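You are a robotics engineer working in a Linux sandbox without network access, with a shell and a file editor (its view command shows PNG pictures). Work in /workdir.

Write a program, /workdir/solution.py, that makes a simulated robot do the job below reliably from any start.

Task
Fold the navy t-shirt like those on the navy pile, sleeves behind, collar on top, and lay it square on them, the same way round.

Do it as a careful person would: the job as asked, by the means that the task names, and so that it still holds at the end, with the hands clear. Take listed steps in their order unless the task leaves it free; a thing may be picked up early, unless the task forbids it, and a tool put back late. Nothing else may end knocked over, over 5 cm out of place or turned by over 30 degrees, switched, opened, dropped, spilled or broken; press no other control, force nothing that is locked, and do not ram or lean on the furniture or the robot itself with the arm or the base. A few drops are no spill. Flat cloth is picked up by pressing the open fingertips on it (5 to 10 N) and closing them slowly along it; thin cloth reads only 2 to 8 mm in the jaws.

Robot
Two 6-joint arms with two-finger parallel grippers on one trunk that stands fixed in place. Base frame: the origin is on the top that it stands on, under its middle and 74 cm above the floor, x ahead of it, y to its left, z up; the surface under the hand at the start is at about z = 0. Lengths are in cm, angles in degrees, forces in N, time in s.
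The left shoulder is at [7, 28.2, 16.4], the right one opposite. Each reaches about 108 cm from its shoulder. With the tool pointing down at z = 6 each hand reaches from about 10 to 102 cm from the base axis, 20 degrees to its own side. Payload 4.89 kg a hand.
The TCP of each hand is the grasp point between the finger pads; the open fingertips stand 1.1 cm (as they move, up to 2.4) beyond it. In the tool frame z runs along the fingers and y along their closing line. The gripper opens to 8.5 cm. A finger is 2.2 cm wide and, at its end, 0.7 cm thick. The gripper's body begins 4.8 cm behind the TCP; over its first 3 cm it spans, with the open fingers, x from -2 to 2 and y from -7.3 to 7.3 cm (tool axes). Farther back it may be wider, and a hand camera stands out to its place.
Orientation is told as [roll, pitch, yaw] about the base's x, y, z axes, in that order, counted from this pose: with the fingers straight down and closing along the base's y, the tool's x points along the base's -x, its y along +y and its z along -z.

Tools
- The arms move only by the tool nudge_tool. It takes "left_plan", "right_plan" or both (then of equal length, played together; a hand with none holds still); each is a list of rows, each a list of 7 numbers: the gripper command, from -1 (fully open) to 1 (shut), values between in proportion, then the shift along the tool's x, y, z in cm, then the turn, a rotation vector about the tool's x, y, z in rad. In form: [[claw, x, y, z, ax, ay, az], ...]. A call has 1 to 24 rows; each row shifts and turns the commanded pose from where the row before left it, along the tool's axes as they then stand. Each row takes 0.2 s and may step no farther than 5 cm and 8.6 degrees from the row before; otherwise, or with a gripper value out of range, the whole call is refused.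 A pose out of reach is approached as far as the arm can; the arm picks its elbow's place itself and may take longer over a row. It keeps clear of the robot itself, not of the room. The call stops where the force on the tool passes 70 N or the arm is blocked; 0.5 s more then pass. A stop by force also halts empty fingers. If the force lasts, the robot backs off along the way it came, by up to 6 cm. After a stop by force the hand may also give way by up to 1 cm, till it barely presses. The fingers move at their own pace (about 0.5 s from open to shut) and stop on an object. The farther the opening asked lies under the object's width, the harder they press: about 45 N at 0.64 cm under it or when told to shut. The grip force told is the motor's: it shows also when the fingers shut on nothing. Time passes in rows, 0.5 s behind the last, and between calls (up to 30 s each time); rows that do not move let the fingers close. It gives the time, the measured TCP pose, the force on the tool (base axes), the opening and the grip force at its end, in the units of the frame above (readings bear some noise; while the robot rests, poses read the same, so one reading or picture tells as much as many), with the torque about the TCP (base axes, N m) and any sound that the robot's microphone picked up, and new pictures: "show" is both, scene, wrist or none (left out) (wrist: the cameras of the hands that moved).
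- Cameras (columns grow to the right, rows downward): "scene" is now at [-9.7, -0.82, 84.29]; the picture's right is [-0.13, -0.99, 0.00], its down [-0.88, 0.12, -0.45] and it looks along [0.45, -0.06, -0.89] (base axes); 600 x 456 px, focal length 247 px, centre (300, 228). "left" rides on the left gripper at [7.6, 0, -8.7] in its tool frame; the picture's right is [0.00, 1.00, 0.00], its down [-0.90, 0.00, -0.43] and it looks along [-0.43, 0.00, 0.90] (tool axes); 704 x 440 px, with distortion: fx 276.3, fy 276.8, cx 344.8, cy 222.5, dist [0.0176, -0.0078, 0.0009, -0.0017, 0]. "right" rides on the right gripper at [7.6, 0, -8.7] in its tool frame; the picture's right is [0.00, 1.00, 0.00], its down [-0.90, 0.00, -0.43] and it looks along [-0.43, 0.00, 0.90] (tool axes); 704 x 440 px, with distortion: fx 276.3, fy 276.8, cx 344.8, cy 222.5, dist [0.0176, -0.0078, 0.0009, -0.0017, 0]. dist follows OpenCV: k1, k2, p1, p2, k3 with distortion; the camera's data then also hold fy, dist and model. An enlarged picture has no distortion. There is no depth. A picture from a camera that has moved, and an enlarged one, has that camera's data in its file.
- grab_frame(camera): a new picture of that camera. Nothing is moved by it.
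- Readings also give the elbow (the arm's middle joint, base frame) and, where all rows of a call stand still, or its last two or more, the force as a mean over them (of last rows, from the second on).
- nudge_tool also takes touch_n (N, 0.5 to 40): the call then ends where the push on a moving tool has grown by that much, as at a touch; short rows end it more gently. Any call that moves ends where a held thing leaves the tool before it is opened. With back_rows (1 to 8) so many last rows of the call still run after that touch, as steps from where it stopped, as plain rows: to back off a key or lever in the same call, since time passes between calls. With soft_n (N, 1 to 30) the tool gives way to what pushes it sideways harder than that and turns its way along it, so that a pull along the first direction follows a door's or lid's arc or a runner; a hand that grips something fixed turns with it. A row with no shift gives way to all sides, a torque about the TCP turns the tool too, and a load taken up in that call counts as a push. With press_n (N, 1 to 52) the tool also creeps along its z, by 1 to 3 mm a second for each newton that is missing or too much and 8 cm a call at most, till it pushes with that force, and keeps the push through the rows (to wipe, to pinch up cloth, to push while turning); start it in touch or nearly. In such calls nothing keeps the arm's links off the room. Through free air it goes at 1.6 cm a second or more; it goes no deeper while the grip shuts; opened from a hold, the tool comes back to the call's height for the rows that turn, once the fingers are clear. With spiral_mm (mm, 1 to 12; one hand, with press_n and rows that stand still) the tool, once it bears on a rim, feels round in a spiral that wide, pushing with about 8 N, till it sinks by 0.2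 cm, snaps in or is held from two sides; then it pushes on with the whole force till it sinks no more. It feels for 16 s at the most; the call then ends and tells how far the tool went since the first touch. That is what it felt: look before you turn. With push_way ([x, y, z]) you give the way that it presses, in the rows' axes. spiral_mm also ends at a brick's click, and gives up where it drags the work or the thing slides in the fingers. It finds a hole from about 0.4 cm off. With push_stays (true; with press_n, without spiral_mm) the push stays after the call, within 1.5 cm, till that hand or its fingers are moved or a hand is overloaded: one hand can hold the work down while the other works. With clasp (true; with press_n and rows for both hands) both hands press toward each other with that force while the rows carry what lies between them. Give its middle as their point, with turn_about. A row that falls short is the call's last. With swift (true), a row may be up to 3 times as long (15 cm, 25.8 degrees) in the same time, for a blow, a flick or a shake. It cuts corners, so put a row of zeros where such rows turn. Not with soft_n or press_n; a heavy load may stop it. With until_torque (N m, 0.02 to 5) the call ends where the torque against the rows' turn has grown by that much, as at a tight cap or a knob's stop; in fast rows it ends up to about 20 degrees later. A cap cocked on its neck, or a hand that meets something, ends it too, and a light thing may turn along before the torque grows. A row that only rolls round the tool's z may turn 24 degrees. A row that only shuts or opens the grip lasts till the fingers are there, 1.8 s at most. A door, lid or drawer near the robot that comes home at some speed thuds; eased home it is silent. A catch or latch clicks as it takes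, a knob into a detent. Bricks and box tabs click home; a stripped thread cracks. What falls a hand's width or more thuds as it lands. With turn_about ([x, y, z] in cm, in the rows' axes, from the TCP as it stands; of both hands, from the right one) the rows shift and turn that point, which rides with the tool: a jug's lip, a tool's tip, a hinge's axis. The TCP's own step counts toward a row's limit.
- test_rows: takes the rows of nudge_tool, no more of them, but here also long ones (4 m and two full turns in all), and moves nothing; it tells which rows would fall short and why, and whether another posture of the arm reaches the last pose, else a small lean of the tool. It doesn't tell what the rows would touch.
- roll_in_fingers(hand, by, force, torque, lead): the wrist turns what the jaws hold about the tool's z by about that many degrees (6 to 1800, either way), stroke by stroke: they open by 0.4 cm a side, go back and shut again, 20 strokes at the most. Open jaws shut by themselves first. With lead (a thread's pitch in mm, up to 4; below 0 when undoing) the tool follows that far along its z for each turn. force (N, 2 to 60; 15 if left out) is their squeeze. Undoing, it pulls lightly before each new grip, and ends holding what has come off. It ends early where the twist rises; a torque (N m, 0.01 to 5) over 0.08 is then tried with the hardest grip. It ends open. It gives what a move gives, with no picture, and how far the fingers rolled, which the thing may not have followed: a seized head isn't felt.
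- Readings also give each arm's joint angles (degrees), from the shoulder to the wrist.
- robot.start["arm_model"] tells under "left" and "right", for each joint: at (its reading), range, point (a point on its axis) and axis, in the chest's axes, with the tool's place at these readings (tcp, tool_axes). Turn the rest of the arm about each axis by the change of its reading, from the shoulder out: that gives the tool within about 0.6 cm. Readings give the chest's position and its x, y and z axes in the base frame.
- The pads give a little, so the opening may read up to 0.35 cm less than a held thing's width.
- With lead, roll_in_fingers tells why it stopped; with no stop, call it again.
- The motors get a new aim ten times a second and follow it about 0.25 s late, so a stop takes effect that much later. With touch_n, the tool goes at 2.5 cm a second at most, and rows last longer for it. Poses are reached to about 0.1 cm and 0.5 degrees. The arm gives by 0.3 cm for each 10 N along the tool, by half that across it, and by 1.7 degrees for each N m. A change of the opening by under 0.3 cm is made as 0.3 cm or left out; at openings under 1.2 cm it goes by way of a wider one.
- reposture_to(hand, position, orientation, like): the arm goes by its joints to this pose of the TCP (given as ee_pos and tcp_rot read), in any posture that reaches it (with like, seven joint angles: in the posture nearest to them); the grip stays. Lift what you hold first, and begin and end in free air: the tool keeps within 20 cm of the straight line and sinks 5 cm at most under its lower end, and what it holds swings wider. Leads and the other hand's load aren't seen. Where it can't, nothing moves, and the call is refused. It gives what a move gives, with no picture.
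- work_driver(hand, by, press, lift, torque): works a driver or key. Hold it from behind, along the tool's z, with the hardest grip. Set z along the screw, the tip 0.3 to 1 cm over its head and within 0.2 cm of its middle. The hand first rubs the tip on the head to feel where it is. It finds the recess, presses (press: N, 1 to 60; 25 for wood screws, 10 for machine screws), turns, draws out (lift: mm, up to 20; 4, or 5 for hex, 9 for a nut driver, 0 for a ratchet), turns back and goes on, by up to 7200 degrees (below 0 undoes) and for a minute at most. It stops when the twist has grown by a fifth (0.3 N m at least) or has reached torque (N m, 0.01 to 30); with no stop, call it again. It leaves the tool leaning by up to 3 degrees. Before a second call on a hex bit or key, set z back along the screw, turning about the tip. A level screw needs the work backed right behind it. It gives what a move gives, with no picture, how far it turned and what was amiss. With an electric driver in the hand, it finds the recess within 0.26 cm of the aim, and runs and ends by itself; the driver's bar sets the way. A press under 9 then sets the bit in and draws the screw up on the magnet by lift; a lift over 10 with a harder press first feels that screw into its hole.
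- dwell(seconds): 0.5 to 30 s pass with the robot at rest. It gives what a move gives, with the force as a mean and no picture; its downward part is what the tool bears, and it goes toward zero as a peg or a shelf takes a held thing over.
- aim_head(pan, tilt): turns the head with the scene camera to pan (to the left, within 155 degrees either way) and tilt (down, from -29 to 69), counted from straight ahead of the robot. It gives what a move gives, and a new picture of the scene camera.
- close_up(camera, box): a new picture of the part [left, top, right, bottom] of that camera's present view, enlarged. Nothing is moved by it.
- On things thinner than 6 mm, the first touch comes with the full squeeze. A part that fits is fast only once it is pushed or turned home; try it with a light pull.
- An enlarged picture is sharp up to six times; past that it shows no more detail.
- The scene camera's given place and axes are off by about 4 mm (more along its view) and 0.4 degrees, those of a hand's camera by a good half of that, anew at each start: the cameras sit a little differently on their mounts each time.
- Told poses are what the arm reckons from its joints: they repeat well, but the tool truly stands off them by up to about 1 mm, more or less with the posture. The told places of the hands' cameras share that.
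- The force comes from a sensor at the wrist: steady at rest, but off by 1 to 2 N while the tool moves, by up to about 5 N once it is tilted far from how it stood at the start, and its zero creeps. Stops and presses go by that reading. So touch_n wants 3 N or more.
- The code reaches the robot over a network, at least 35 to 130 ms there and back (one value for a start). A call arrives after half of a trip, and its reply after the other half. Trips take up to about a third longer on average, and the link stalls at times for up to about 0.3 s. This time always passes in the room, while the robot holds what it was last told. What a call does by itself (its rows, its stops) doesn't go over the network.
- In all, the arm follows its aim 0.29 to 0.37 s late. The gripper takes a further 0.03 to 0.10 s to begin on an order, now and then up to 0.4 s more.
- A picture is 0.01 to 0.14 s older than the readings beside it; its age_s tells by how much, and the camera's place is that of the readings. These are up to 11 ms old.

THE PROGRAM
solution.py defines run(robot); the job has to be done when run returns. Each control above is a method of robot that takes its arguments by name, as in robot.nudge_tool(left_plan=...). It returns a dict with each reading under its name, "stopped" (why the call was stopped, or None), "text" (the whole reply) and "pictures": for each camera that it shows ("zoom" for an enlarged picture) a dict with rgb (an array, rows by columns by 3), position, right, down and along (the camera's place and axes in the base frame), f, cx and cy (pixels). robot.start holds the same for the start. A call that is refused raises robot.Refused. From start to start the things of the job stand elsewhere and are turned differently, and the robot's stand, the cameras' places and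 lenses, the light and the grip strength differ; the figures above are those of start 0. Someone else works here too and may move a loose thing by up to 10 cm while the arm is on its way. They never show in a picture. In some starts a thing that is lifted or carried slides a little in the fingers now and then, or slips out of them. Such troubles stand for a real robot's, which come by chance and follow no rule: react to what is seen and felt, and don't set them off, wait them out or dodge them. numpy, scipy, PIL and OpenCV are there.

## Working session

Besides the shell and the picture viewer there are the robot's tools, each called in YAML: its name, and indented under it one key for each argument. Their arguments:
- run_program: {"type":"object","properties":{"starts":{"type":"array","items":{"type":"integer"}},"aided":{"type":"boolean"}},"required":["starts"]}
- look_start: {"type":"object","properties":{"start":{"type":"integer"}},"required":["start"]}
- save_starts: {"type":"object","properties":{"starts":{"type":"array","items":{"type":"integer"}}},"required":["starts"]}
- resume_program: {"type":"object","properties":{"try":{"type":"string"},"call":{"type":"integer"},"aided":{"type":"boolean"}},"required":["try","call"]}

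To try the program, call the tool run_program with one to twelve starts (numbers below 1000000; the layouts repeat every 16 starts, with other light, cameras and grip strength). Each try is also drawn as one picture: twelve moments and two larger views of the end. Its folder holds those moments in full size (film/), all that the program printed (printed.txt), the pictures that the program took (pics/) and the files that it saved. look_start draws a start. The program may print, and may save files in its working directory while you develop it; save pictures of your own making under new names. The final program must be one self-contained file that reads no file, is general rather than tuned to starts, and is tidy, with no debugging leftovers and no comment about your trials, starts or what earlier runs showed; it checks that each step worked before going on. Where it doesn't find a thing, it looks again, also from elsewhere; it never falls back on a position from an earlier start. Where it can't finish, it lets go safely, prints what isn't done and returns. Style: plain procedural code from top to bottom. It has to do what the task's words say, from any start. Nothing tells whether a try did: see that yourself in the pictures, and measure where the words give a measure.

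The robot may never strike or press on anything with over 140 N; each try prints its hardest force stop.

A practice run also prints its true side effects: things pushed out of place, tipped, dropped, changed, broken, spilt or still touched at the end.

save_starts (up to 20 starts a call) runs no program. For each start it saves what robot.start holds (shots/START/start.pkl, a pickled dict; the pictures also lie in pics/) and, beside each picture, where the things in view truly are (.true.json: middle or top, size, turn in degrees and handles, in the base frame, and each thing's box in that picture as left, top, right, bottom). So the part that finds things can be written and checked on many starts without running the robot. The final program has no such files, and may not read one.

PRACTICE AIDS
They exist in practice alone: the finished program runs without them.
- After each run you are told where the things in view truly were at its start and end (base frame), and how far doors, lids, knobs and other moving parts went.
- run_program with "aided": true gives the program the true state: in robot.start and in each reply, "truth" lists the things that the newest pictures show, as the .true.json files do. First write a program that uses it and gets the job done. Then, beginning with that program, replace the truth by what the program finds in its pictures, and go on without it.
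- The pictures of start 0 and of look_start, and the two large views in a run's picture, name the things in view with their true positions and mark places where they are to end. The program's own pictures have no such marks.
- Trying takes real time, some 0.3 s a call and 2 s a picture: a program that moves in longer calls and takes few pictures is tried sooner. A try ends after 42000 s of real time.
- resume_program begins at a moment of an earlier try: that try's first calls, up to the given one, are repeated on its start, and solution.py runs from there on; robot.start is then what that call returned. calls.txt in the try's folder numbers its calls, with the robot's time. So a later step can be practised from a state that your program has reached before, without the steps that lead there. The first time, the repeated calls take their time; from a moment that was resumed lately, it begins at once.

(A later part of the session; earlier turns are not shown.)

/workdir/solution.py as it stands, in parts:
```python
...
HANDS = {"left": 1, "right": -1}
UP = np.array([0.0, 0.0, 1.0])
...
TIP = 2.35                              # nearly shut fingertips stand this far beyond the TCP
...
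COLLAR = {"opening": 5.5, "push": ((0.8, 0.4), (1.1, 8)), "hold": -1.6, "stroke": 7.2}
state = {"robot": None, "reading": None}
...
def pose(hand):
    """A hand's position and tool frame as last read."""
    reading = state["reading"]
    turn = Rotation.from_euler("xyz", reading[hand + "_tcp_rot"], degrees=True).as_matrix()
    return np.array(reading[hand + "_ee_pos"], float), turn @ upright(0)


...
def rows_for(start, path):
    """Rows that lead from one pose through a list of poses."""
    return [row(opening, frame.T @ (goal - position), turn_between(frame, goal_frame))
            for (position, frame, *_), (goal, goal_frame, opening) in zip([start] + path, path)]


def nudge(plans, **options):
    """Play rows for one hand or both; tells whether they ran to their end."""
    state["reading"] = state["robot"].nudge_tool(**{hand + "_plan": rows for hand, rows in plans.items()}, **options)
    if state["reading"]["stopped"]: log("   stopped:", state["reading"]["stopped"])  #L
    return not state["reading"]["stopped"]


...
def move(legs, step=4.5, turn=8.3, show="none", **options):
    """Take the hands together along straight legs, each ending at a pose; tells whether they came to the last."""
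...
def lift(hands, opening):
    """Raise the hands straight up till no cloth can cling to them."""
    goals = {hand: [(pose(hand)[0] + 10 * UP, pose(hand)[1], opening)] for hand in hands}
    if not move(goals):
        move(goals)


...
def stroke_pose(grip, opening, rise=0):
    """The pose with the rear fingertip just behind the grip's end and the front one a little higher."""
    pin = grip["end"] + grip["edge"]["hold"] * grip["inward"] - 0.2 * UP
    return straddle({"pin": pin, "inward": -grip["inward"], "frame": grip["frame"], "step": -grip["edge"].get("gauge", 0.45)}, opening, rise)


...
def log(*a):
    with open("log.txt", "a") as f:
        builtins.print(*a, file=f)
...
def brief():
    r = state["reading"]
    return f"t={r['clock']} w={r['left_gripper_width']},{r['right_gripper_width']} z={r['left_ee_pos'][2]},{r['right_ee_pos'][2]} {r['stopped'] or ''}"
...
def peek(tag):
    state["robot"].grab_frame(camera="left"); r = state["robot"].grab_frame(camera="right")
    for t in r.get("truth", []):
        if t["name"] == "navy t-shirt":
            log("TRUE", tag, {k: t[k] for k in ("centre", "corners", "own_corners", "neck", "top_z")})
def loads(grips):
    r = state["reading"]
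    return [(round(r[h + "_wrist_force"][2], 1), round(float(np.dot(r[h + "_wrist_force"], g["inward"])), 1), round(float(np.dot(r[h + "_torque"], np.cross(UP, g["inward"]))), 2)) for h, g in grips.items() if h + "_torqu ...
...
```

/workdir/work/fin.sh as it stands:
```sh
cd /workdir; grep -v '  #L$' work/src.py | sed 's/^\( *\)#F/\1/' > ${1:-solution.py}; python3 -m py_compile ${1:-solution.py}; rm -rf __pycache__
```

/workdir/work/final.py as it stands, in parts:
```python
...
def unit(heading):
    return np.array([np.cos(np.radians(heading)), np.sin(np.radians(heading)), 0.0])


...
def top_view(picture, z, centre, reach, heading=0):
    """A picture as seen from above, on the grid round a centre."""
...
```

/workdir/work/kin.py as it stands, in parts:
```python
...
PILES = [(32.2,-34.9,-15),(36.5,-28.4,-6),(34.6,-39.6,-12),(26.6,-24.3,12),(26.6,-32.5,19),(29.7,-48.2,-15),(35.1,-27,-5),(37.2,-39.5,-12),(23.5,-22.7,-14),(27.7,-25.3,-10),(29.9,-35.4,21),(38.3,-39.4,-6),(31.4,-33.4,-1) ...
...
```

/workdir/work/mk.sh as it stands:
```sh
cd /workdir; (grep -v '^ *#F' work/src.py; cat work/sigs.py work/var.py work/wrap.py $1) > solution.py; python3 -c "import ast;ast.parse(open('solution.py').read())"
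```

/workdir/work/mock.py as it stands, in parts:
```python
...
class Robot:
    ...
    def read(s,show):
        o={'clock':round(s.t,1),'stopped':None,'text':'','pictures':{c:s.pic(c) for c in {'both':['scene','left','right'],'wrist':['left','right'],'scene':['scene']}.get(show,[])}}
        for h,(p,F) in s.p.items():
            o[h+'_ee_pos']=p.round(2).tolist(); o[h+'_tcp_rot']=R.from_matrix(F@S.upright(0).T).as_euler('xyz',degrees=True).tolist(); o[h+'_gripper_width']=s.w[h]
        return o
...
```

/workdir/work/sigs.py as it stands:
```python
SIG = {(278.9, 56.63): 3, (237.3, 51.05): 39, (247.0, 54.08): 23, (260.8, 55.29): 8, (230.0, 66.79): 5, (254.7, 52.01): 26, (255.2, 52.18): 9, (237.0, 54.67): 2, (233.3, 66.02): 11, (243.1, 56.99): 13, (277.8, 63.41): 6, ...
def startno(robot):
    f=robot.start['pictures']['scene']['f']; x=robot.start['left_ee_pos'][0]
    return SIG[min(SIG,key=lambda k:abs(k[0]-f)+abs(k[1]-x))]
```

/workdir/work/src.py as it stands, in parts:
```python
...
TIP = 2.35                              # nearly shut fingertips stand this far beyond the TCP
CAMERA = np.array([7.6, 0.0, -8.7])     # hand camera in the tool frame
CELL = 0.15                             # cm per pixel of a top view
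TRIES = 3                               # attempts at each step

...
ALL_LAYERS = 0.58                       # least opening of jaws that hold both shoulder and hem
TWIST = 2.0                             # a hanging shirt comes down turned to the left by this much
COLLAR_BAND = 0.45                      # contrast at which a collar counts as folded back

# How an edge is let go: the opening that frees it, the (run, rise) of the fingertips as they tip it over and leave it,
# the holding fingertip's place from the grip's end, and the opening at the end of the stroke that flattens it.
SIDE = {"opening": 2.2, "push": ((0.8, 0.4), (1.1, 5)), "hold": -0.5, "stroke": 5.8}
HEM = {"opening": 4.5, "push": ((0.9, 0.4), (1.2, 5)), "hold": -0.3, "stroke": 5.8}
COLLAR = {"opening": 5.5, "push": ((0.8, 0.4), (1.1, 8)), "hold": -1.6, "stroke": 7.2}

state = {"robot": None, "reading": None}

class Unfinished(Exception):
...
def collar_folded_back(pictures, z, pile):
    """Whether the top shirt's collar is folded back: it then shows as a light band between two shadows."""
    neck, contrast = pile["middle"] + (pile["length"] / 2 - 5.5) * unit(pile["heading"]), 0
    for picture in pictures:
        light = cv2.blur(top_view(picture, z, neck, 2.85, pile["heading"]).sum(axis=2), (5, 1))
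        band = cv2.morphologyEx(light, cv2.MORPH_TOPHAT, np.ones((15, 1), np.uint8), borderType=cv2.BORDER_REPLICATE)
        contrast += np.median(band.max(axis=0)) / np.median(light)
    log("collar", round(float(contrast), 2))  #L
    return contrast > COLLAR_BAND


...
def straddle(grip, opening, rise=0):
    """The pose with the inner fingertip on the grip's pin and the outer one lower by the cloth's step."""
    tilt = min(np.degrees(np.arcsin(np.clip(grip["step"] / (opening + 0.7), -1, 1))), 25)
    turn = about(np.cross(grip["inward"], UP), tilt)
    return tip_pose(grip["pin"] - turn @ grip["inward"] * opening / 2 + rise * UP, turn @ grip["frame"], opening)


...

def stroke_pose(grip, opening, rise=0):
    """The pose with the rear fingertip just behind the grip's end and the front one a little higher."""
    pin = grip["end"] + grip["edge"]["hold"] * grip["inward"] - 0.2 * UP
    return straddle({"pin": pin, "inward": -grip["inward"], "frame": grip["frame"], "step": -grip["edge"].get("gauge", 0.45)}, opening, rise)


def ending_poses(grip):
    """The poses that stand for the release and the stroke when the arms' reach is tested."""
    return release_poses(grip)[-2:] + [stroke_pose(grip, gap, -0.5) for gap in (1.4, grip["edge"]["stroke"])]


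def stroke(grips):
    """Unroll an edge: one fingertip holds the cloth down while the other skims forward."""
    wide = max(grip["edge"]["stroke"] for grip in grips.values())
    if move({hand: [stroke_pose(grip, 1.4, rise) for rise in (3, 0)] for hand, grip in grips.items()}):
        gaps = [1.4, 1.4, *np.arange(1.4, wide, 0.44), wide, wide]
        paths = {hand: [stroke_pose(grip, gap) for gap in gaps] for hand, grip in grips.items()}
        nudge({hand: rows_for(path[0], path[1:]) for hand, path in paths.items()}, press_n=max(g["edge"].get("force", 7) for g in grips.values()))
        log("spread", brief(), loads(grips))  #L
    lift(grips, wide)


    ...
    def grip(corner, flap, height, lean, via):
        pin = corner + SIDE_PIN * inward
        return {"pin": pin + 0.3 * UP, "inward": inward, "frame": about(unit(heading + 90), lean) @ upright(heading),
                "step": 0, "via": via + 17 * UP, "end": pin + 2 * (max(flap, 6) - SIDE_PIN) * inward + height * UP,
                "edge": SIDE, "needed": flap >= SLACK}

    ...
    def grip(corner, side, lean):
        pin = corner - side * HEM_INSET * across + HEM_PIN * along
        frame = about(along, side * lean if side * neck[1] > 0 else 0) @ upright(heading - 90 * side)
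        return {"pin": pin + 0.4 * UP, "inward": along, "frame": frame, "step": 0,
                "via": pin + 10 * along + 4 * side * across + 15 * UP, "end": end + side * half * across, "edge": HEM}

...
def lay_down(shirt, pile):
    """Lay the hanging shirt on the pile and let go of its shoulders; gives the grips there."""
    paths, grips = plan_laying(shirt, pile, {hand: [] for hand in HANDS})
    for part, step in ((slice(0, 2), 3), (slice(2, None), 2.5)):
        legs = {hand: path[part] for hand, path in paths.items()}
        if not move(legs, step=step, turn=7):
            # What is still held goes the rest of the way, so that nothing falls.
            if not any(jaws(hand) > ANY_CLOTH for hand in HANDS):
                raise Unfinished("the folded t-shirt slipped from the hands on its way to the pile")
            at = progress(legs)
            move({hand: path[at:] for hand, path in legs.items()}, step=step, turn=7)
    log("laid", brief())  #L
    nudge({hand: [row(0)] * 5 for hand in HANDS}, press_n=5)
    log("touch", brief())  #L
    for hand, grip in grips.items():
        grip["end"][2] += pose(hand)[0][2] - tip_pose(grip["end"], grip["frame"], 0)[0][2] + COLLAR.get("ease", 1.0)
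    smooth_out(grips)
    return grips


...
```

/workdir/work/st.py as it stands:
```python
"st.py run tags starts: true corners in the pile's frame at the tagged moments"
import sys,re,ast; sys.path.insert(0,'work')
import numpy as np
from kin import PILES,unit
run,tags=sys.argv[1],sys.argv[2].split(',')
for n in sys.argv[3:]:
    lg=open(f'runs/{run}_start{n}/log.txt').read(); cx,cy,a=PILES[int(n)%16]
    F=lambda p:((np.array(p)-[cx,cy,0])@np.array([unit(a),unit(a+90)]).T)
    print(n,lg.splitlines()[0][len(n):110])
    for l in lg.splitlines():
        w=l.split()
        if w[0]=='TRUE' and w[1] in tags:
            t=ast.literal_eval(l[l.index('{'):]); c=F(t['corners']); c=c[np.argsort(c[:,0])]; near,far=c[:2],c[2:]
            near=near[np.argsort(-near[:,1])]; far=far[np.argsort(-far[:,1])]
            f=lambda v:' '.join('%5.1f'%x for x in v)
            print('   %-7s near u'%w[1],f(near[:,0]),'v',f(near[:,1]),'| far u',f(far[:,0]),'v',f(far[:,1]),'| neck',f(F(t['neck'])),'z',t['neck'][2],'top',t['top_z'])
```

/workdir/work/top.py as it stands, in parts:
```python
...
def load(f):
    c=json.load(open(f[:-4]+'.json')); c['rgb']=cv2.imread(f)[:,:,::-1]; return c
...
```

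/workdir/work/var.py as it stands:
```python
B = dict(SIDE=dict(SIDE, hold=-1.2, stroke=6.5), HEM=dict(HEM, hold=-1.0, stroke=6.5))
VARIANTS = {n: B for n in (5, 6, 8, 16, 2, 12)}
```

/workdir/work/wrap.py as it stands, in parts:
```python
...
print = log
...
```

View /workdir/work/v.png

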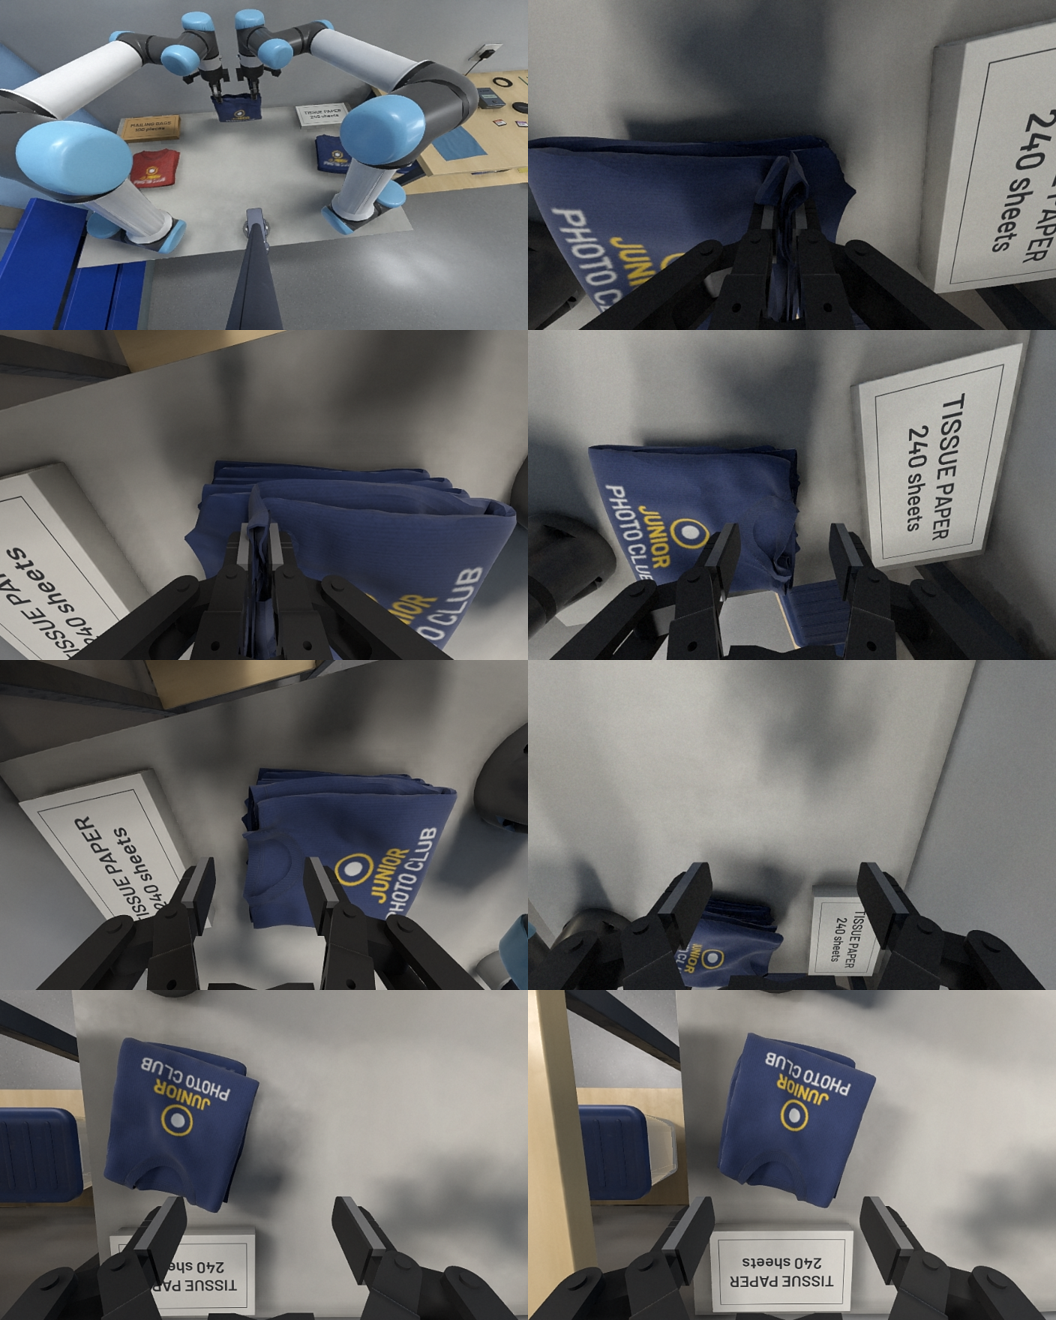

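```bash
cd /workdir; cat > work/res.py <<'E'

def grips_now():
    out = {}
    for hand, s in HANDS.items():
        p, F = pose(hand)
        inward = F[:, 1] * s; inward[2] = 0; inward /= np.linalg.norm(inward)
        if inward[0] < 0: inward = -inward
        tip = p + TIP * F[:, 2] - 1.1 * abs(F[2, 0]) * UP
        out[hand] = {"inward": inward, "frame": F, "end": tip - (5.5 / 2 + 1.1) * inward - 8 * UP, "edge": COLLAR}
    return out
def run(robot):
    state["robot"], state["reading"] = robot, robot.start
    log(0, RES); COLLAR.update(RES)
    grips = grips_now(); log("grips", {h: g["end"].round(2) for h, g in grips.items()})
    wide = COLLAR["stroke"]
    move({hand: [stroke_pose(grip, 1.4, rise) for rise in (3, 0)] for hand, grip in grips.items()})
    log("down", brief(), loads(grips))
    gaps = [1.4, 1.4, *np.arange(1.4, wide, 0.44), wide, wide]
    paths = {hand: [stroke_pose(grip, gap) for gap in gaps] for hand, grip in grips.items()}
    rows = {hand: rows_for(path[0], path[1:]) for hand, path in paths.items()}
    n = len(gaps) - 1; cuts = [0] + RES.get("cuts", []) + [n]
    for a, b in zip(cuts, cuts[1:]):
        nudge({h: r[a:b] for h, r in rows.items()}, press_n=COLLAR.get("force", 7))
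        log("spread", brief(), loads(grips)); peek("part")
    lift(grips, wide); peek("end")
E
echo 'RES = dict()' > work/resv.py; sh work/mk.sh "work/resv.py work/res.py"; tail -n 3 solution.py
```

```text
        nudge({h: r[a:b] for h, r in rows.items()}, press_n=COLLAR.get("force", 7))
        log("spread", brief(), loads(grips)); peek("part")
    lift(grips, wide); peek("end")
```

resume_program:
  try: "027_start2"
  call: 57
  aided: true

```text
start 2: the program ran to its end; ended at 124 s after 7 calls; force stops 0; side effects: none; picture: runs/028_start2/film.png
truly, at the start (base frame, cm): navy t-shirt middle [38.1, 2.0, 0.2], its own corners (two of the hem, then the upper outer ends) [[15.0, -14.7, 0.2], [15.0, 18.6, 0.2], [49.6, 27.2, 0.3], [49.6, -23.2, 0.3]], the middle of its top edge [58.4, 2.0, 0.2], 100% lying open; mailing bags pack middle [62.5, 45.0, 1.8], turned -90.0 degrees; folded red t-shirt middle [36.5, 40.8, 3.1], turned -89.0 degrees; folded red t-shirt middle [36.9, 40.1, 1.0], turned -91.0 degrees; tissue paper pack middle [62.5, -41.0, 1.8], turned -90.0 degrees; folded navy t-shirt middle [34.6, -39.6, 5.2], turned -102.0 degrees; folded navy t-shirt middle [34.4, -40.2, 3.1], turned -101.0 degrees; folded navy t-shirt middle [34.8, -40.7, 1.0], turned -103.0 degrees
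truly, at the end (base frame, cm): navy t-shirt middle [35.1, -39.1, 7.3], its own corners (two of the hem, then the upper outer ends) [[45.7, -37.7, 7.2], [42.9, -45.2, 7.6], [36.9, -35.2, 7.7], [36.0, -43.6, 6.7]], the middle of its top edge [45.4, -42.7, 6.5], 29% lying open; folded navy t-shirt middle [34.6, -39.6, 5.2], turned -102.0 degrees; folded navy t-shirt middle [34.4, -40.2, 3.1], turned -101.0 degrees; folded navy t-shirt middle [34.8, -40.7, 1.0], turned -103.0 degrees; tissue paper pack middle [62.5, -41.0, 1.8], turned -90.0 degrees; microfibre lens cloth middle [28.1, -81.2, 16.1], its own corners [[18.3, -72.8, 16.2], [19.6, -90.5, 16.1], [37.3, -89.3, 16.2], [36.0, -71.7, 16.1]], 100% lying open; lens cleaner bottle middle [61.8, -77.0, 21.4], turned -70.0 degrees
```

```bash
cd /workdir; grep -v TRUE runs/028_start2/log.txt; python3 work/st.py 028 part,end 2
```

```text
0 {}
grips {'left': array([ 41.22, -34.03,   9.01]), 'right': array([ 38.19, -46.97,   8.89])}
down t=117.9 w=1.36,1.4 z=11.26,11.17  [(0.8, -0.1, -0.02), (0.3, 0.1, 0.02)]
spread t=122.1 w=7.2,7.25 z=8.74,8.82  [(3.5, -2.0, 0.14), (5.4, -2.0, 0.14)]
2  {}
   part    near u  -8.3  -9.9 v  10.9  -8.1 | far u  11.7  10.0 v   8.7  -9.3 | neck  10.7  -0.9 z 6.9 top 9.8
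   end     near u  -8.1  -9.9 v  10.8  -8.1 | far u  12.3  10.1 v   8.4  -9.3 | neck  11.2  -0.8 z 6.5 top 9.7
```

```bash
cd /workdir; echo 'RES = dict(cuts=[2,5,8,11,14])' > work/resv.py; sh work/mk.sh "work/resv.py work/res.py"
```

```text
(no output)
```

resume_program:
  try: "027_start2"
  call: 57
  aided: true

```text
start 2: the program ran to its end; ended at 129 s after 22 calls; force stops 0; side effects: none; picture: runs/029_start2/film.png
truly, at the start (base frame, cm): navy t-shirt middle [38.1, 2.0, 0.2], its own corners (two of the hem, then the upper outer ends) [[15.0, -14.7, 0.2], [15.0, 18.6, 0.2], [49.6, 27.2, 0.3], [49.6, -23.2, 0.3]], the middle of its top edge [58.4, 2.0, 0.2], 100% lying open; mailing bags pack middle [62.5, 45.0, 1.8], turned -90.0 degrees; folded red t-shirt middle [36.5, 40.8, 3.1], turned -89.0 degrees; folded red t-shirt middle [36.9, 40.1, 1.0], turned -91.0 degrees; tissue paper pack middle [62.5, -41.0, 1.8], turned -90.0 degrees; folded navy t-shirt middle [34.6, -39.6, 5.2], turned -102.0 degrees; folded navy t-shirt middle [34.4, -40.2, 3.1], turned -101.0 degrees; folded navy t-shirt middle [34.8, -40.7, 1.0], turned -103.0 degrees
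truly, at the end (base frame, cm): navy t-shirt middle [35.3, -39.1, 7.3], its own corners (two of the hem, then the upper outer ends) [[46.1, -38.0, 7.2], [43.2, -45.5, 7.7], [37.0, -35.2, 7.7], [36.2, -43.4, 6.8]], the middle of its top edge [45.5, -43.0, 6.6], 29% lying open; folded navy t-shirt middle [34.6, -39.6, 5.2], turned -102.0 degrees; folded navy t-shirt middle [34.4, -40.2, 3.1], turned -101.0 degrees; folded navy t-shirt middle [34.8, -40.7, 1.0], turned -103.0 degrees; tissue paper pack middle [62.5, -41.0, 1.8], turned -90.0 degrees; microfibre lens cloth middle [28.1, -81.2, 16.1], its own corners [[18.3, -72.8, 16.2], [19.6, -90.5, 16.1], [37.3, -89.3, 16.2], [36.0, -71.7, 16.1]], 100% lying open; lens cleaner bottle middle [61.8, -77.0, 21.4], turned -70.0 degrees
```

```bash
cd /workdir; grep -v TRUE runs/029_start2/log.txt; python3 work/st.py 029 part,end 2
```

```text
0 {'cuts': [2, 5, 8, 11, 14]}
grips {'left': array([ 41.23, -34.04,   8.99]), 'right': array([ 38.2 , -46.99,   8.88])}
down t=117.9 w=1.36,1.4 z=11.28,11.14  [(0.8, -0.1, -0.02), (0.3, 0.1, 0.02)]
spread t=119.1 w=1.36,1.4 z=10.87,10.77  [(0.6, 0.0, -0.01), (0.2, -0.3, -0.03)]
spread t=120.7 w=2.76,2.76 z=10.09,10.17  [(0.5, -0.4, -0.03), (0.6, -0.8, -0.06)]
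spread t=122.3 w=4.04,4.08 z=9.59,9.64  [(1.1, -1.3, -0.05), (1.8, -1.7, -0.01)]
spread t=123.9 w=5.35,5.4 z=9.3,9.41  [(2.2, -1.9, 0.01), (2.1, -1.7, -0.02)]
spread t=125.5 w=6.76,6.72 z=8.98,9.17  [(2.7, -2.1, 0.01), (1.0, -1.2, -0.0)]
spread t=127.1 w=7.32,7.25 z=8.75,8.89  [(4.2, -2.8, 0.14), (3.2, -1.5, 0.05)]
2  {'cuts': [2, 5, 8, 11, 14]}
   part    near u  -9.6 -10.1 v  10.4  -8.6 | far u  10.3   9.8 v   9.8  -9.2 | neck  10.2  -0.5 z 7.0 top 10.2
   part    near u  -9.5 -10.0 v  10.5  -8.7 | far u  10.3   9.8 v   9.8  -9.2 | neck  10.3  -0.5 z 7.0 top 9.7
   part    near u  -9.2 -10.0 v  10.4  -8.7 | far u  10.4  10.0 v   9.7  -9.2 | neck  10.4  -0.4 z 6.9 top 9.7
   part    near u  -8.6  -9.9 v  10.7  -8.3 | far u  10.8   9.9 v   9.6  -9.4 | neck  10.6  -0.6 z 6.9 top 9.8
   part    near u  -7.8  -9.8 v  11.1  -7.9 | far u  12.0  10.0 v   8.6  -9.4 | neck  10.8  -0.9 z 6.8 top 9.8
   part    near u  -7.4  -9.7 v  11.2  -7.7 | far u  11.6  10.0 v   9.2  -9.4 | neck  10.9  -0.9 z 6.8 top 9.9
   end     near u  -7.4  -9.9 v  11.2  -7.6 | far u  12.6  10.1 v   8.5  -9.4 | neck  11.4  -1.1 z 6.6 top 9.7
```

```bash
cd /workdir; python3 - <<'E'
s=open('work/src.py').read()
old=s[s.index('def stroke_pose('):s.index('def ending_poses')]
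new='''def stroke_pose(grip, opening, rise=0):
    """The pose with the rear fingertip in the cloth just behind the grip's end and the front one a little higher."""
    drawn_in = LINK - np.sqrt(LINK ** 2 - (opening / 2 - 0.6) ** 2)
    pin = grip["end"] + grip["edge"]["hold"] * grip["inward"] - (grip["edge"]["sink"] + drawn_in) * UP
    return straddle({"pin": pin, "inward": -grip["inward"], "frame": grip["frame"], "step": -SKIM}, opening, rise)


'''
s=s.replace(old,new)
s=s.replace('''CAMERA = np''','''LINK = 5.7                              # the fingers swing on links this long, which draw them in as they open
CAMERA = np''',1)
s=s.replace('''TWIST = 2.0 ''','''SKIM = 0.45                             # a stroking fingertip passes this much above the one that holds the cloth
TWIST = 2.0 ''',1)
old=s[s.index('# How an edge is let go'):s.index('state = {')]
new='''# How an edge is let go: the opening that frees it, the (run, rise) of the fingertips as they tip it over and leave it,
# the holding fingertip's place ahead of and under the grip's end, and the opening that ends the flattening stroke.
SIDE = {"opening": 2.2, "push": ((0.8, 0.4), (1.1, 5)), "hold": -1.2, "sink": 0.2, "stroke": 6.5}
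HEM = {"opening": 4.5, "push": ((0.9, 0.4), (1.2, 5)), "hold": -1.0, "sink": 0.2, "stroke": 6.5}
COLLAR = {"opening": 5.5, "push": ((0.8, 0.4), (1.1, 8)), "hold": -1.6, "sink": 1.2, "stroke": 7.2}

'''
s=s.replace(old,new)
s=s.replace('gaps = [1.4, 1.4, *np.arange(1.4, wide, 0.44), wide, wide]','gaps = [*[1.4] * SETTLE, *np.arange(1.4, wide, 0.44), wide, wide]')
s=s.replace('press_n=max(g["edge"].get("force", 7) for g in grips.values()))','press_n=7)')
s=s.replace('COLLAR.get("ease", 1.0)','1.0')
s=s.replace('''TRIES = 3 ''','''SETTLE = 8                              # rows at rest in which a press builds up
TRIES = 3 ''',1)
open('work/src.py','w').write(s)
s=open('work/res.py').read()
s=s.replace('gaps = [1.4, 1.4, *np','gaps = [*[1.4] * SETTLE, *np').replace('COLLAR.update(RES)','COLLAR.update(RES); globals().update(RES.get("g", {}))')
open('work/res.py','w').write(s)
E
echo 'VARIANTS = {}' > work/var.py
echo 'RES = dict(cuts=[8,14,18])' > work/resv.py; sh work/mk.sh "work/resv.py work/res.py"
```

```text
(no output)
```

resume_program:
  try: "027_start2"
  call: 57
  aided: true

```text
start 2: the program ran to its end; ended at 129 s after 16 calls; force stops 0; side effects: none; picture: runs/030_start2/film.png
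truly, at the start (base frame, cm): navy t-shirt middle [38.1, 2.0, 0.2], its own corners (two of the hem, then the upper outer ends) [[15.0, -14.7, 0.2], [15.0, 18.6, 0.2], [49.6, 27.2, 0.3], [49.6, -23.2, 0.3]], the middle of its top edge [58.4, 2.0, 0.2], 100% lying open; mailing bags pack middle [62.5, 45.0, 1.8], turned -90.0 degrees; folded red t-shirt middle [36.5, 40.8, 3.1], turned -89.0 degrees; folded red t-shirt middle [36.9, 40.1, 1.0], turned -91.0 degrees; tissue paper pack middle [62.5, -41.0, 1.8], turned -90.0 degrees; folded navy t-shirt middle [34.6, -39.6, 5.2], turned -102.0 degrees; folded navy t-shirt middle [34.4, -40.2, 3.1], turned -101.0 degrees; folded navy t-shirt middle [34.8, -40.7, 1.0], turned -103.0 degrees
truly, at the end (base frame, cm): navy t-shirt middle [34.3, -39.1, 7.3], its own corners (two of the hem, then the upper outer ends) [[45.3, -37.3, 7.2], [42.8, -45.2, 7.7], [35.5, -35.1, 8.0], [35.8, -43.3, 6.8]], the middle of its top edge [44.5, -42.1, 7.0], 28% lying open; folded navy t-shirt middle [34.6, -39.6, 5.2], turned -102.0 degrees; folded navy t-shirt middle [34.4, -40.2, 3.1], turned -101.0 degrees; folded navy t-shirt middle [34.8, -40.7, 1.0], turned -103.0 degrees; tissue paper pack middle [62.5, -41.0, 1.8], turned -90.0 degrees; microfibre lens cloth middle [28.1, -81.2, 16.1], its own corners [[18.3, -72.8, 16.2], [19.6, -90.5, 16.1], [37.3, -89.3, 16.2], [36.0, -71.7, 16.1]], 100% lying open; lens cleaner bottle middle [61.8, -77.0, 21.4], turned -70.0 degrees
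```

```bash
cd /workdir; grep -v TRUE runs/030_start2/log.txt; python3 work/st.py 030 part,end 2
```

```text
0 {'cuts': [8, 14, 18]}
grips {'left': array([ 41.23, -34.04,   8.99]), 'right': array([ 38.2 , -46.99,   8.88])}
down t=118.0 w=1.36,1.36 z=10.22,10.14  [(1.1, -0.2, -0.02), (0.5, 0.3, 0.04)]
spread t=120.4 w=1.4,1.4 z=9.54,9.69  [(5.9, -1.8, 0.04), (5.5, -2.1, 0.07)]
spread t=122.6 w=4.08,4.04 z=9.36,9.54  [(6.1, -2.3, 0.03), (5.7, -2.0, 0.06)]
spread t=125.4 w=5.83,5.83 z=9.03,9.21  [(5.5, -2.0, 0.15), (5.3, -2.2, 0.13)]
spread t=127.4 w=7.2,7.25 z=8.65,8.8  [(5.8, -2.7, 0.21), (5.8, -2.9, 0.19)]
2  {'cuts': [8, 14, 18]}
   part    near u  -9.4 -10.0 v  10.4  -8.7 | far u  10.3   9.8 v   9.8  -9.2 | neck  10.3  -0.5 z 7.1 top 9.9
   part    near u  -9.4 -10.0 v  10.4  -8.7 | far u  10.3   9.9 v   9.7  -9.4 | neck  10.3  -0.5 z 6.9 top 9.7
   part    near u  -9.4 -10.0 v  10.4  -8.7 | far u  10.3   9.9 v   9.8  -9.4 | neck  10.2  -0.5 z 7.0 top 9.7
   part    near u  -9.4 -10.0 v  10.4  -8.7 | far u  10.3  10.0 v   9.9  -9.3 | neck  10.2  -0.4 z 7.0 top 9.7
   end     near u  -9.5 -10.1 v  10.5  -8.6 | far u  10.3  10.1 v   9.9  -9.3 | neck  10.2  -0.4 z 7.0 top 9.7
```

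```bash
cd /workdir; ls -t work | head -40; grep -l "collar" work/*.py; cat work/pe.py
```

```text
res.py
resv.py
var.py
src.py
v.png
v1.png
sq.py
hq.py
wrap.py
st.py
__pycache__
final.py
fin.sh
mk.sh
ang.py
score.py
steps_024.py
dbg.py
steps.py
base.py
base_023.py
steps_023.py
t_col2.py
t_col.py
fl.py
steps_022.py
ln.py
an.sh
mock.py
steps_021.py
steps_020.py
pq.py
pr.py
v2.png
steps_019.py
steps_016.py
x2.py
pg.py
t_find.py
sigs.py
work/e6.py
work/final.py
work/src.py
work/steps.py
work/steps_012.py
work/steps_013.py
work/steps_014.py
work/steps_016.py
work/steps_019.py
work/steps_020.py
work/steps_021.py
work/steps_022.py
work/steps_023.py
work/steps_024.py
"pe.py run cam idx cols starts: rectified about each layout's pile"
import sys,glob; sys.path.insert(0,'work')
from top import *
from kin import PILES,unit
run,cam,idx,cols=sys.argv[1:5]; cols=int(cols); ims=[]
for n in sys.argv[5:]:
    f=sorted(glob.glob(f'runs/{run}_start{n}/pics/*_{cam}.png'))[int(idx)]
    cx,cy,a=PILES[int(n)%16]; s=8; R=17
    im=top(load(f),cx-R,cx+R,cy-R,cy+R,7.5,s,False)
    P=[np.array([cx,cy,0])+u*11.45*unit(a)+v*9.45*unit(a+90) for u,v in ((1,1),(1,-1),(-1,-1),(-1,1))]
    cv2.polylines(im,[np.array([[(cy+R-p[1])*s,(cx+R-p[0])*s] for p in P],np.int32)],True,(0,255,255),1)
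    cv2.putText(im,f'{n} '+f.split('/')[-1][:3],(5,im.shape[0]-8),0,.5,(0,255,0),2); ims.append(im)
ims+=[ims[0]*0]*(-len(ims)%cols)
cv2.imwrite('work/v.png',np.vstack([np.hstack(ims[i:i+cols]) for i in range(0,len(ims),cols)]))
```

```bash
cd /workdir; cat work/t_col2.py; cat work/top.py
```

```text
exec(open('work/t_col.py').read().split('def feat')[0])
def patch(p,cx,cy,a,z):
    light=S.top_view(p,z,np.array([cx,cy,0]),16).sum(axis=2)
    u,v=np.meshgrid(np.arange(0,12,.15),np.arange(-10,10,.15),indexing='ij')
    P=u[...,None]*S.unit(a)[:2]+v[...,None]*S.unit(a+90)[:2]
    return cv2.remap(light,((P[...,1]+16)/S.CELL).astype('f4'),((P[...,0]+16)/S.CELL).astype('f4'),cv2.INTER_LINEAR)
R=[]
for d in sorted(glob.glob('runs/019_*')+glob.glob('runs/02[0-9]_*')):
    try: lg=open(d+'/log.txt').read()
    except: continue
    m=re.findall(r'TRUE end (.*)',lg)
    if not m: continue
    t=eval(m[0]); n=int(d.split('start')[1]); cx,cy,a=PILES[n%16]
    mid=(np.array(t['neck'])-t['centre'])@S.unit(a)
    fs=sorted(glob.glob(d+'/pics/*_right.png'))
    R.append((d[5:],mid,[patch(pic(fs[k]),cx,cy,a,8.6) for k in (-1,-2)]))
import pickle; pickle.dump(R,open('/tmp/col.pkl','wb'))
R.sort(key=lambda r:r[1]); ims=[]
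for n,mid,ps in R[:24]:
    im=np.vstack([np.clip(p[::-1,::-1]/np.median(p[:40,30:100])*150,0,255).astype(np.uint8) for p in ps]); im=cv2.resize(im,None,fx=1.4,fy=1.4)
    cv2.putText(im,'%s %.1f'%(n.replace('start',''),mid),(3,im.shape[0]-4),0,.45,255,1); ims.append(im)
cv2.imwrite('work/v.png',np.vstack([np.hstack(ims[i:i+8]) for i in range(0,24,8)]))
import sys,json,cv2,numpy as np
def load(f):
    c=json.load(open(f[:-4]+'.json')); c['rgb']=cv2.imread(f)[:,:,::-1]; return c
def project(c,P):
    d=P-np.array(c['position']); z=d@np.array(c['along']); x=d@np.array(c['right'])/z; y=d@np.array(c['down'])/z
    if 'dist' in c:
        k1,k2,p1,p2,k3=c['dist']; r=x*x+y*y; g=1+k1*r+k2*r*r+k3*r**3
        x,y=x*g+2*p1*x*y+p2*(r+2*x*x),y*g+p1*(r+2*y*y)+2*p2*x*y
        x=np.where(r>3,1e4,x)
    return np.where(z>0,c['cx']+c['f']*x,-1e4),c['cy']+c.get('fy',c['f'])*y
def top(c,x0,x1,y0,y1,z=0.4,s=10,grid=True):
    X,Y=np.meshgrid(x1-np.arange(int((x1-x0)*s))/s,y1-np.arange(int((y1-y0)*s))/s,indexing='ij')
    u,v=project(c,np.dstack([X,Y,np.full_like(X,z)]))
    im=cv2.remap(np.ascontiguousarray(c['rgb'][:,:,::-1]),(u-.5).astype('f4'),(v-.5).astype('f4'),cv2.INTER_LINEAR)
    im=(255*(im/255.)**0.7).astype(np.uint8)
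    if grid:
        for x in range(int(np.ceil(x0/5))*5,int(x1)+1,5):
            cv2.putText(im,str(x),(0,int((x1-x)*s)+4),0,.4,(0,0,255),1)
            for y in range(int(np.ceil(y0/5))*5,int(y1)+1,5):
                cv2.circle(im,(int((y1-y)*s),int((x1-x)*s)),1,(0,255,255),-1)
        for y in range(int(np.ceil(y0/5))*5,int(y1)+1,5): cv2.putText(im,str(y),(int((y1-y)*s)-8,12),0,.4,(0,0,255),1)
    return im
if __name__=='__main__':
    x0,x1,y0,y1,z,s=map(float,sys.argv[1].split(',')); cols=int(sys.argv[2])
    ims=[]
    for f in sys.argv[3:]:
        im=top(load(f),x0,x1,y0,y1,z,s); cv2.putText(im,f.split('/')[1][:3]+' '+f.split('/')[-1][:-4],(25,im.shape[0]-8),0,.5,(0,255,0),2); ims.append(im)
    ims+=[ims[0]*0]*(-len(ims)%cols)
    cv2.imwrite('work/v.png',np.vstack([np.hstack(ims[i:i+cols]) for i in range(0,len(ims),cols)]))
```

```bash
cd /workdir; sh work/fin.sh work/final.py; cat > work/t_col3.py <<'E'
import sys,glob,re,json,pickle; sys.path.insert(0,'work')
import numpy as np,cv2, final as S
from kin import PILES
def pic(f):
    c=json.load(open(f[:-4]+'.json')); c={k:(np.array(v) if isinstance(v,list) else v) for k,v in c.items()}; c['rgb']=cv2.imread(f)[:,:,::-1]; return c
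R=[]
for d in sorted(glob.glob('runs/019_*')+glob.glob('runs/02[0-7]_*')):
    try: lg=open(d+'/log.txt').read()
    except: continue
    m=re.findall(r'TRUE end (.*)',lg); hs=re.findall(r'^height ([\d.]+)',lg,re.M)
    if not m or 'patted' in lg: continue
    t=eval(m[-1]); n=int(d.split('start')[1]); cx,cy,a=PILES[n%16]
    mid=(np.array(t['neck'])-t['centre'])@S.unit(a)
    fs=sorted(glob.glob(d+'/pics/*_right.png')); z=float(hs[-1]) if len(hs)>1 else 8.6
    ps=[pic(fs[k]) for k in (-1,-2)]
    c=np.array([cx,cy,0])+(11.45-5.5)*S.unit(a)
    R.append((d[5:],mid,t['neck'][2],z,[S.top_view(p,z,c,9,a).sum(axis=2) for p in ps]))
pickle.dump(R,open('/tmp/col.pkl','wb')); print(len(R))
E
python3 work/t_col3.py; cat > work/t_col4.py <<'E'
import pickle,numpy as np,cv2
R=pickle.load(open('/tmp/col.pkl','rb'))
def band(ls,u0=-2.85,u1=2.85,v=2.85):
    c=0
    for l in ls:
        l=cv2.blur(l[60+int(u0/.15):60+int(u1/.15),60-int(v/.15):60+int(v/.15)],(5,1))
        b=cv2.morphologyEx(l,cv2.MORPH_TOPHAT,np.ones((15,1),np.uint8),borderType=cv2.BORDER_REPLICATE)
        c+=np.median(b.max(axis=0))/np.median(l)
    return c
if __name__=='__main__':
    rs=sorted(R,key=lambda r:-band(r[4]))[:40]; ims=[]
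    for n,mid,nz,z,ls in rs:
        p=ls[0]; im=np.clip(p[::-1,::-1]/np.median(p[20:50,30:90])*150,0,255).astype(np.uint8)[5:95]; im=cv2.resize(im,None,fx=1.5,fy=1.5)
        cv2.putText(im,'%s %.1f %.2f'%(n.replace('start',''),mid,band(ls)),(3,im.shape[0]-4),0,.45,255,1); ims.append(im)
    cv2.imwrite('work/v.png',np.vstack([np.hstack(ims[i:i+8]) for i in range(0,40,8)]))
    print([(r[0].replace('start',''),round(r[1],1),round(band(r[4]),2)) for r in sorted(R,key=lambda r:r[1])[:25]])
E
python3 work/t_col4.py
```

```text
91
[('024_15', np.float64(6.1), np.float32(0.76)), ('023_9', np.float64(6.4), np.float32(1.01)), ('022_11', np.float64(6.8), np.float32(0.71)), ('023_7', np.float64(7.1), np.float32(4.31)), ('021_7', np.float64(7.2), np.float32(4.19)), ('026_5', np.float64(8.4), np.float32(0.5)), ('021_5', np.float64(9.3), np.float32(0.15)), ('027_5', np.float64(9.3), np.float32(0.41)), ('022_5', np.float64(9.4), np.float32(0.17)), ('019_9', np.float64(9.8), np.float32(0.13)), ('019_2', np.float64(9.8), np.float32(0.24)), ('024_5', np.float64(9.8), np.float32(0.54)), ('022_13', np.float64(9.8), np.float32(0.16)), ('019_12', np.float64(10.0), np.float32(0.19)), ('020_5', np.float64(10.0), np.float32(0.58)), ('022_2', np.float64(10.0), np.float32(0.3)), ('019_8', np.float64(10.0), np.float32(0.17)), ('019_0', np.float64(10.1), np.float32(0.14)), ('022_12', np.float64(10.1), np.float32(0.18)), ('019_1', np.float64(10.2), np.float32(0.2)), ('020_6', np.float64(10.2), np.float32(0.21)), ('022_7', np.float64(10.3), np.float32(3.0)), ('021_15', np.float64(10.3), np.float32(0.16)), ('023_14', np.float64(10.5), np.float32(1.74)), ('027_6', np.float64(10.5), np.float32(0.2))]
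```

View /workdir/work/v.png

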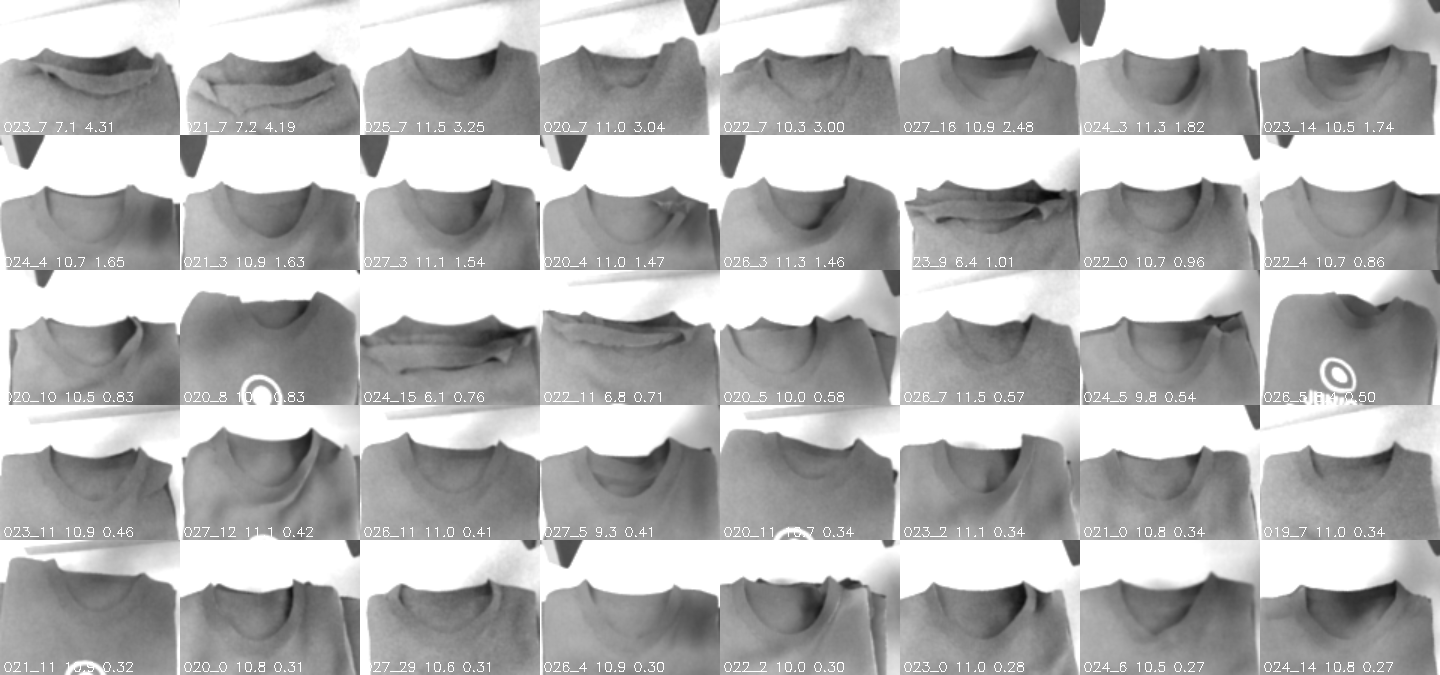

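```bash
cd /workdir; cat > work/t_col5.py <<'E'
import pickle,numpy as np,cv2,itertools
R=pickle.load(open('/tmp/col.pkl','rb'))
POS={'024_start15','023_start9','022_start11','023_start7','021_start7'}
SKIP={'026_start5','020_start8'}
def feat(ls,u0,u1,v,k,pc,kind):
    c=0
    for l in ls:
        l=cv2.blur(l[60+int(u0/.15):60+int(u1/.15),60-int(v/.15):60+int(v/.15)],(5,1)); m=np.median(l)
        if kind=='top':
            # what lies beyond the first bright pixel counts as bright
            l=np.where(np.maximum.accumulate(l,axis=0)>1.6*m,1.6*m,l).astype('f4')
            l=np.vstack([l,np.repeat(l[-1:],k,0)]); l=np.vstack([np.repeat(l[:1],k,0),l])
            b=cv2.morphologyEx(l,cv2.MORPH_TOPHAT,np.ones((k,1),np.uint8))
        else:
            l=np.minimum(l,m)
            l=np.vstack([l,np.repeat(l[-1:],k,0)]); l=np.vstack([np.repeat(l[:1],k,0),l])
            b=cv2.morphologyEx(l,cv2.MORPH_BLACKHAT if kind=='black' else cv2.MORPH_TOPHAT,np.ones((k,1),np.uint8))
        c+=np.percentile(b.max(axis=0),pc)/m
    return c
out=[]
for a in itertools.product((-3,-4),(3,4),(3,4.5,5.5),(11,15,21),(25,50),('top','black','ctop')):
    f={r[0]:feat(r[4],*a) for r in R if r[0] not in SKIP}
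    p=sorted(f[n] for n in POS); q=sorted((f[n],n) for n in f if n not in POS)
    out.append((p[0]/q[-1][0],a,np.round(p,2),[(round(float(x),2),n) for x,n in q[-3:]]))
for o in sorted(out,key=lambda o:-o[0])[:14]: print(round(o[0],2),*o[1:])
E
python3 work/t_col5.py
```

```text
2.5 (-3, 3, 5.5, 15, 50, 'ctop') [0.23 0.26 0.33 0.41 0.57] [(0.09, '021_start10'), (0.09, '027_start5'), (0.09, '020_start10')]
2.43 (-3, 4, 5.5, 15, 50, 'ctop') [0.23 0.31 0.37 0.44 0.57] [(0.09, '020_start4'), (0.09, '027_start5'), (0.1, '020_start10')]
2.37 (-4, 3, 5.5, 15, 50, 'ctop') [0.23 0.31 0.36 0.45 0.57] [(0.09, '021_start10'), (0.09, '024_start10'), (0.1, '027_start5')]
2.32 (-3, 4, 4.5, 15, 25, 'ctop') [0.11 0.15 0.2  0.31 0.5 ] [(0.04, '020_start7'), (0.04, '022_start7'), (0.05, '019_start7')]
2.22 (-4, 4, 5.5, 15, 50, 'ctop') [0.24 0.33 0.4  0.48 0.57] [(0.1, '020_start10'), (0.1, '027_start5'), (0.11, '022_start7')]
2.21 (-3, 4, 5.5, 15, 25, 'top') [0.26 0.27 0.38 0.46 0.52] [(0.11, '027_start5'), (0.12, '021_start10'), (0.12, '019_start12')]
2.15 (-3, 4, 5.5, 21, 25, 'ctop') [0.12 0.14 0.15 0.33 0.35] [(0.04, '026_start7'), (0.05, '027_start29'), (0.05, '022_start7')]
2.13 (-4, 4, 4.5, 21, 25, 'ctop') [0.16 0.17 0.21 0.36 0.51] [(0.06, '027_start29'), (0.06, '022_start7'), (0.07, '027_start5')]
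2.07 (-4, 3, 4.5, 15, 25, 'ctop') [0.11 0.15 0.2  0.32 0.5 ] [(0.04, '020_start7'), (0.04, '019_start7'), (0.05, '027_start29')]
2.06 (-4, 3, 5.5, 21, 25, 'ctop') [0.11 0.15 0.15 0.34 0.35] [(0.04, '026_start7'), (0.05, '027_start29'), (0.06, '022_start7')]
2.06 (-4, 3, 4.5, 21, 25, 'ctop') [0.12 0.16 0.2  0.32 0.5 ] [(0.05, '020_start7'), (0.05, '027_start29'), (0.06, '022_start7')]
2.03 (-4, 4, 4.5, 15, 25, 'ctop') [0.13 0.17 0.21 0.35 0.51] [(0.06, '027_start5'), (0.06, '022_start7'), (0.06, '027_start29')]
2.02 (-3, 4, 4.5, 21, 25, 'ctop') [0.12 0.15 0.2  0.31 0.5 ] [(0.05, '019_start7'), (0.05, '022_start7'), (0.06, '027_start5')]
2.01 (-3, 3, 4.5, 15, 50, 'ctop') [0.23 0.28 0.4  0.46 0.57] [(0.1, '020_start10'), (0.11, '027_start12'), (0.11, '027_start5')]
```

```bash
cd /workdir; python3 - <<'E'
s=open('work/src.py').read()
old=s[s.index('        light = cv2.blur(top_view(picture, z, neck, 2.85'):s.index('    log("collar"')]
new='''        light = cv2.blur(top_view(picture, z, neck, 5.5, pile["heading"])[16:-16].sum(axis=2), (5, 1))
        shade = np.pad(np.minimum(light / np.median(light), 1), ((15, 15), (0, 0)), "edge")
        contrast += np.median(cv2.morphologyEx(shade, cv2.MORPH_TOPHAT, np.ones((15, 1), np.uint8)).max(axis=0))
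'''
s=s.replace(old,new).replace('COLLAR_BAND = 0.45 ','COLLAR_BAND = 0.15 ')
open('work/src.py','w').write(s)
E
sh work/fin.sh work/final.py; cat > work/t_col6.py <<'E'
exec(open('work/t_col3.py').read().split('R=[]')[0])
out=[]
for d in sorted(glob.glob('runs/019_*')+glob.glob('runs/02[0-7]_*')):
    try: lg=open(d+'/log.txt').read()
    except: continue
    m=re.findall(r'TRUE end (.*)',lg); hs=re.findall(r'^height ([\d.]+)',lg,re.M)
    if not m or 'patted' in lg: continue
    n=int(d.split('start')[1]); cx,cy,a=PILES[n%16]
    fs=sorted(glob.glob(d+'/pics/*_right.png')); z=float(hs[-1]) if len(hs)>1 else 8.6
    ps=[pic(fs[k]) for k in (-1,-2)]
    for du in (-0.7,0,0.7):
        if S.collar_folded_back(ps,z,dict(middle=np.array([cx,cy,0])+du*S.unit(a),length=22.9,heading=a)): out.append((d[5:],du))
print(out)
E
python3 work/t_col6.py; sh work/mk.sh; python3 work/mock.py 100 | tail -n 3
```

```text
[('021_start7', -0.7), ('021_start7', 0), ('021_start7', 0.7), ('022_start11', -0.7), ('022_start11', 0), ('022_start11', 0.7), ('023_start7', -0.7), ('023_start7', 0), ('023_start7', 0.7), ('023_start9', -0.7), ('023_start9', 0), ('023_start9', 0.7), ('024_start15', -0.7), ('024_start15', 0), ('024_start15', 0.7)]
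height 5.0 print 8.6 [-3.1 -0.1  0. ]
Not done: the t-shirt does not lie chest up on the pile
```

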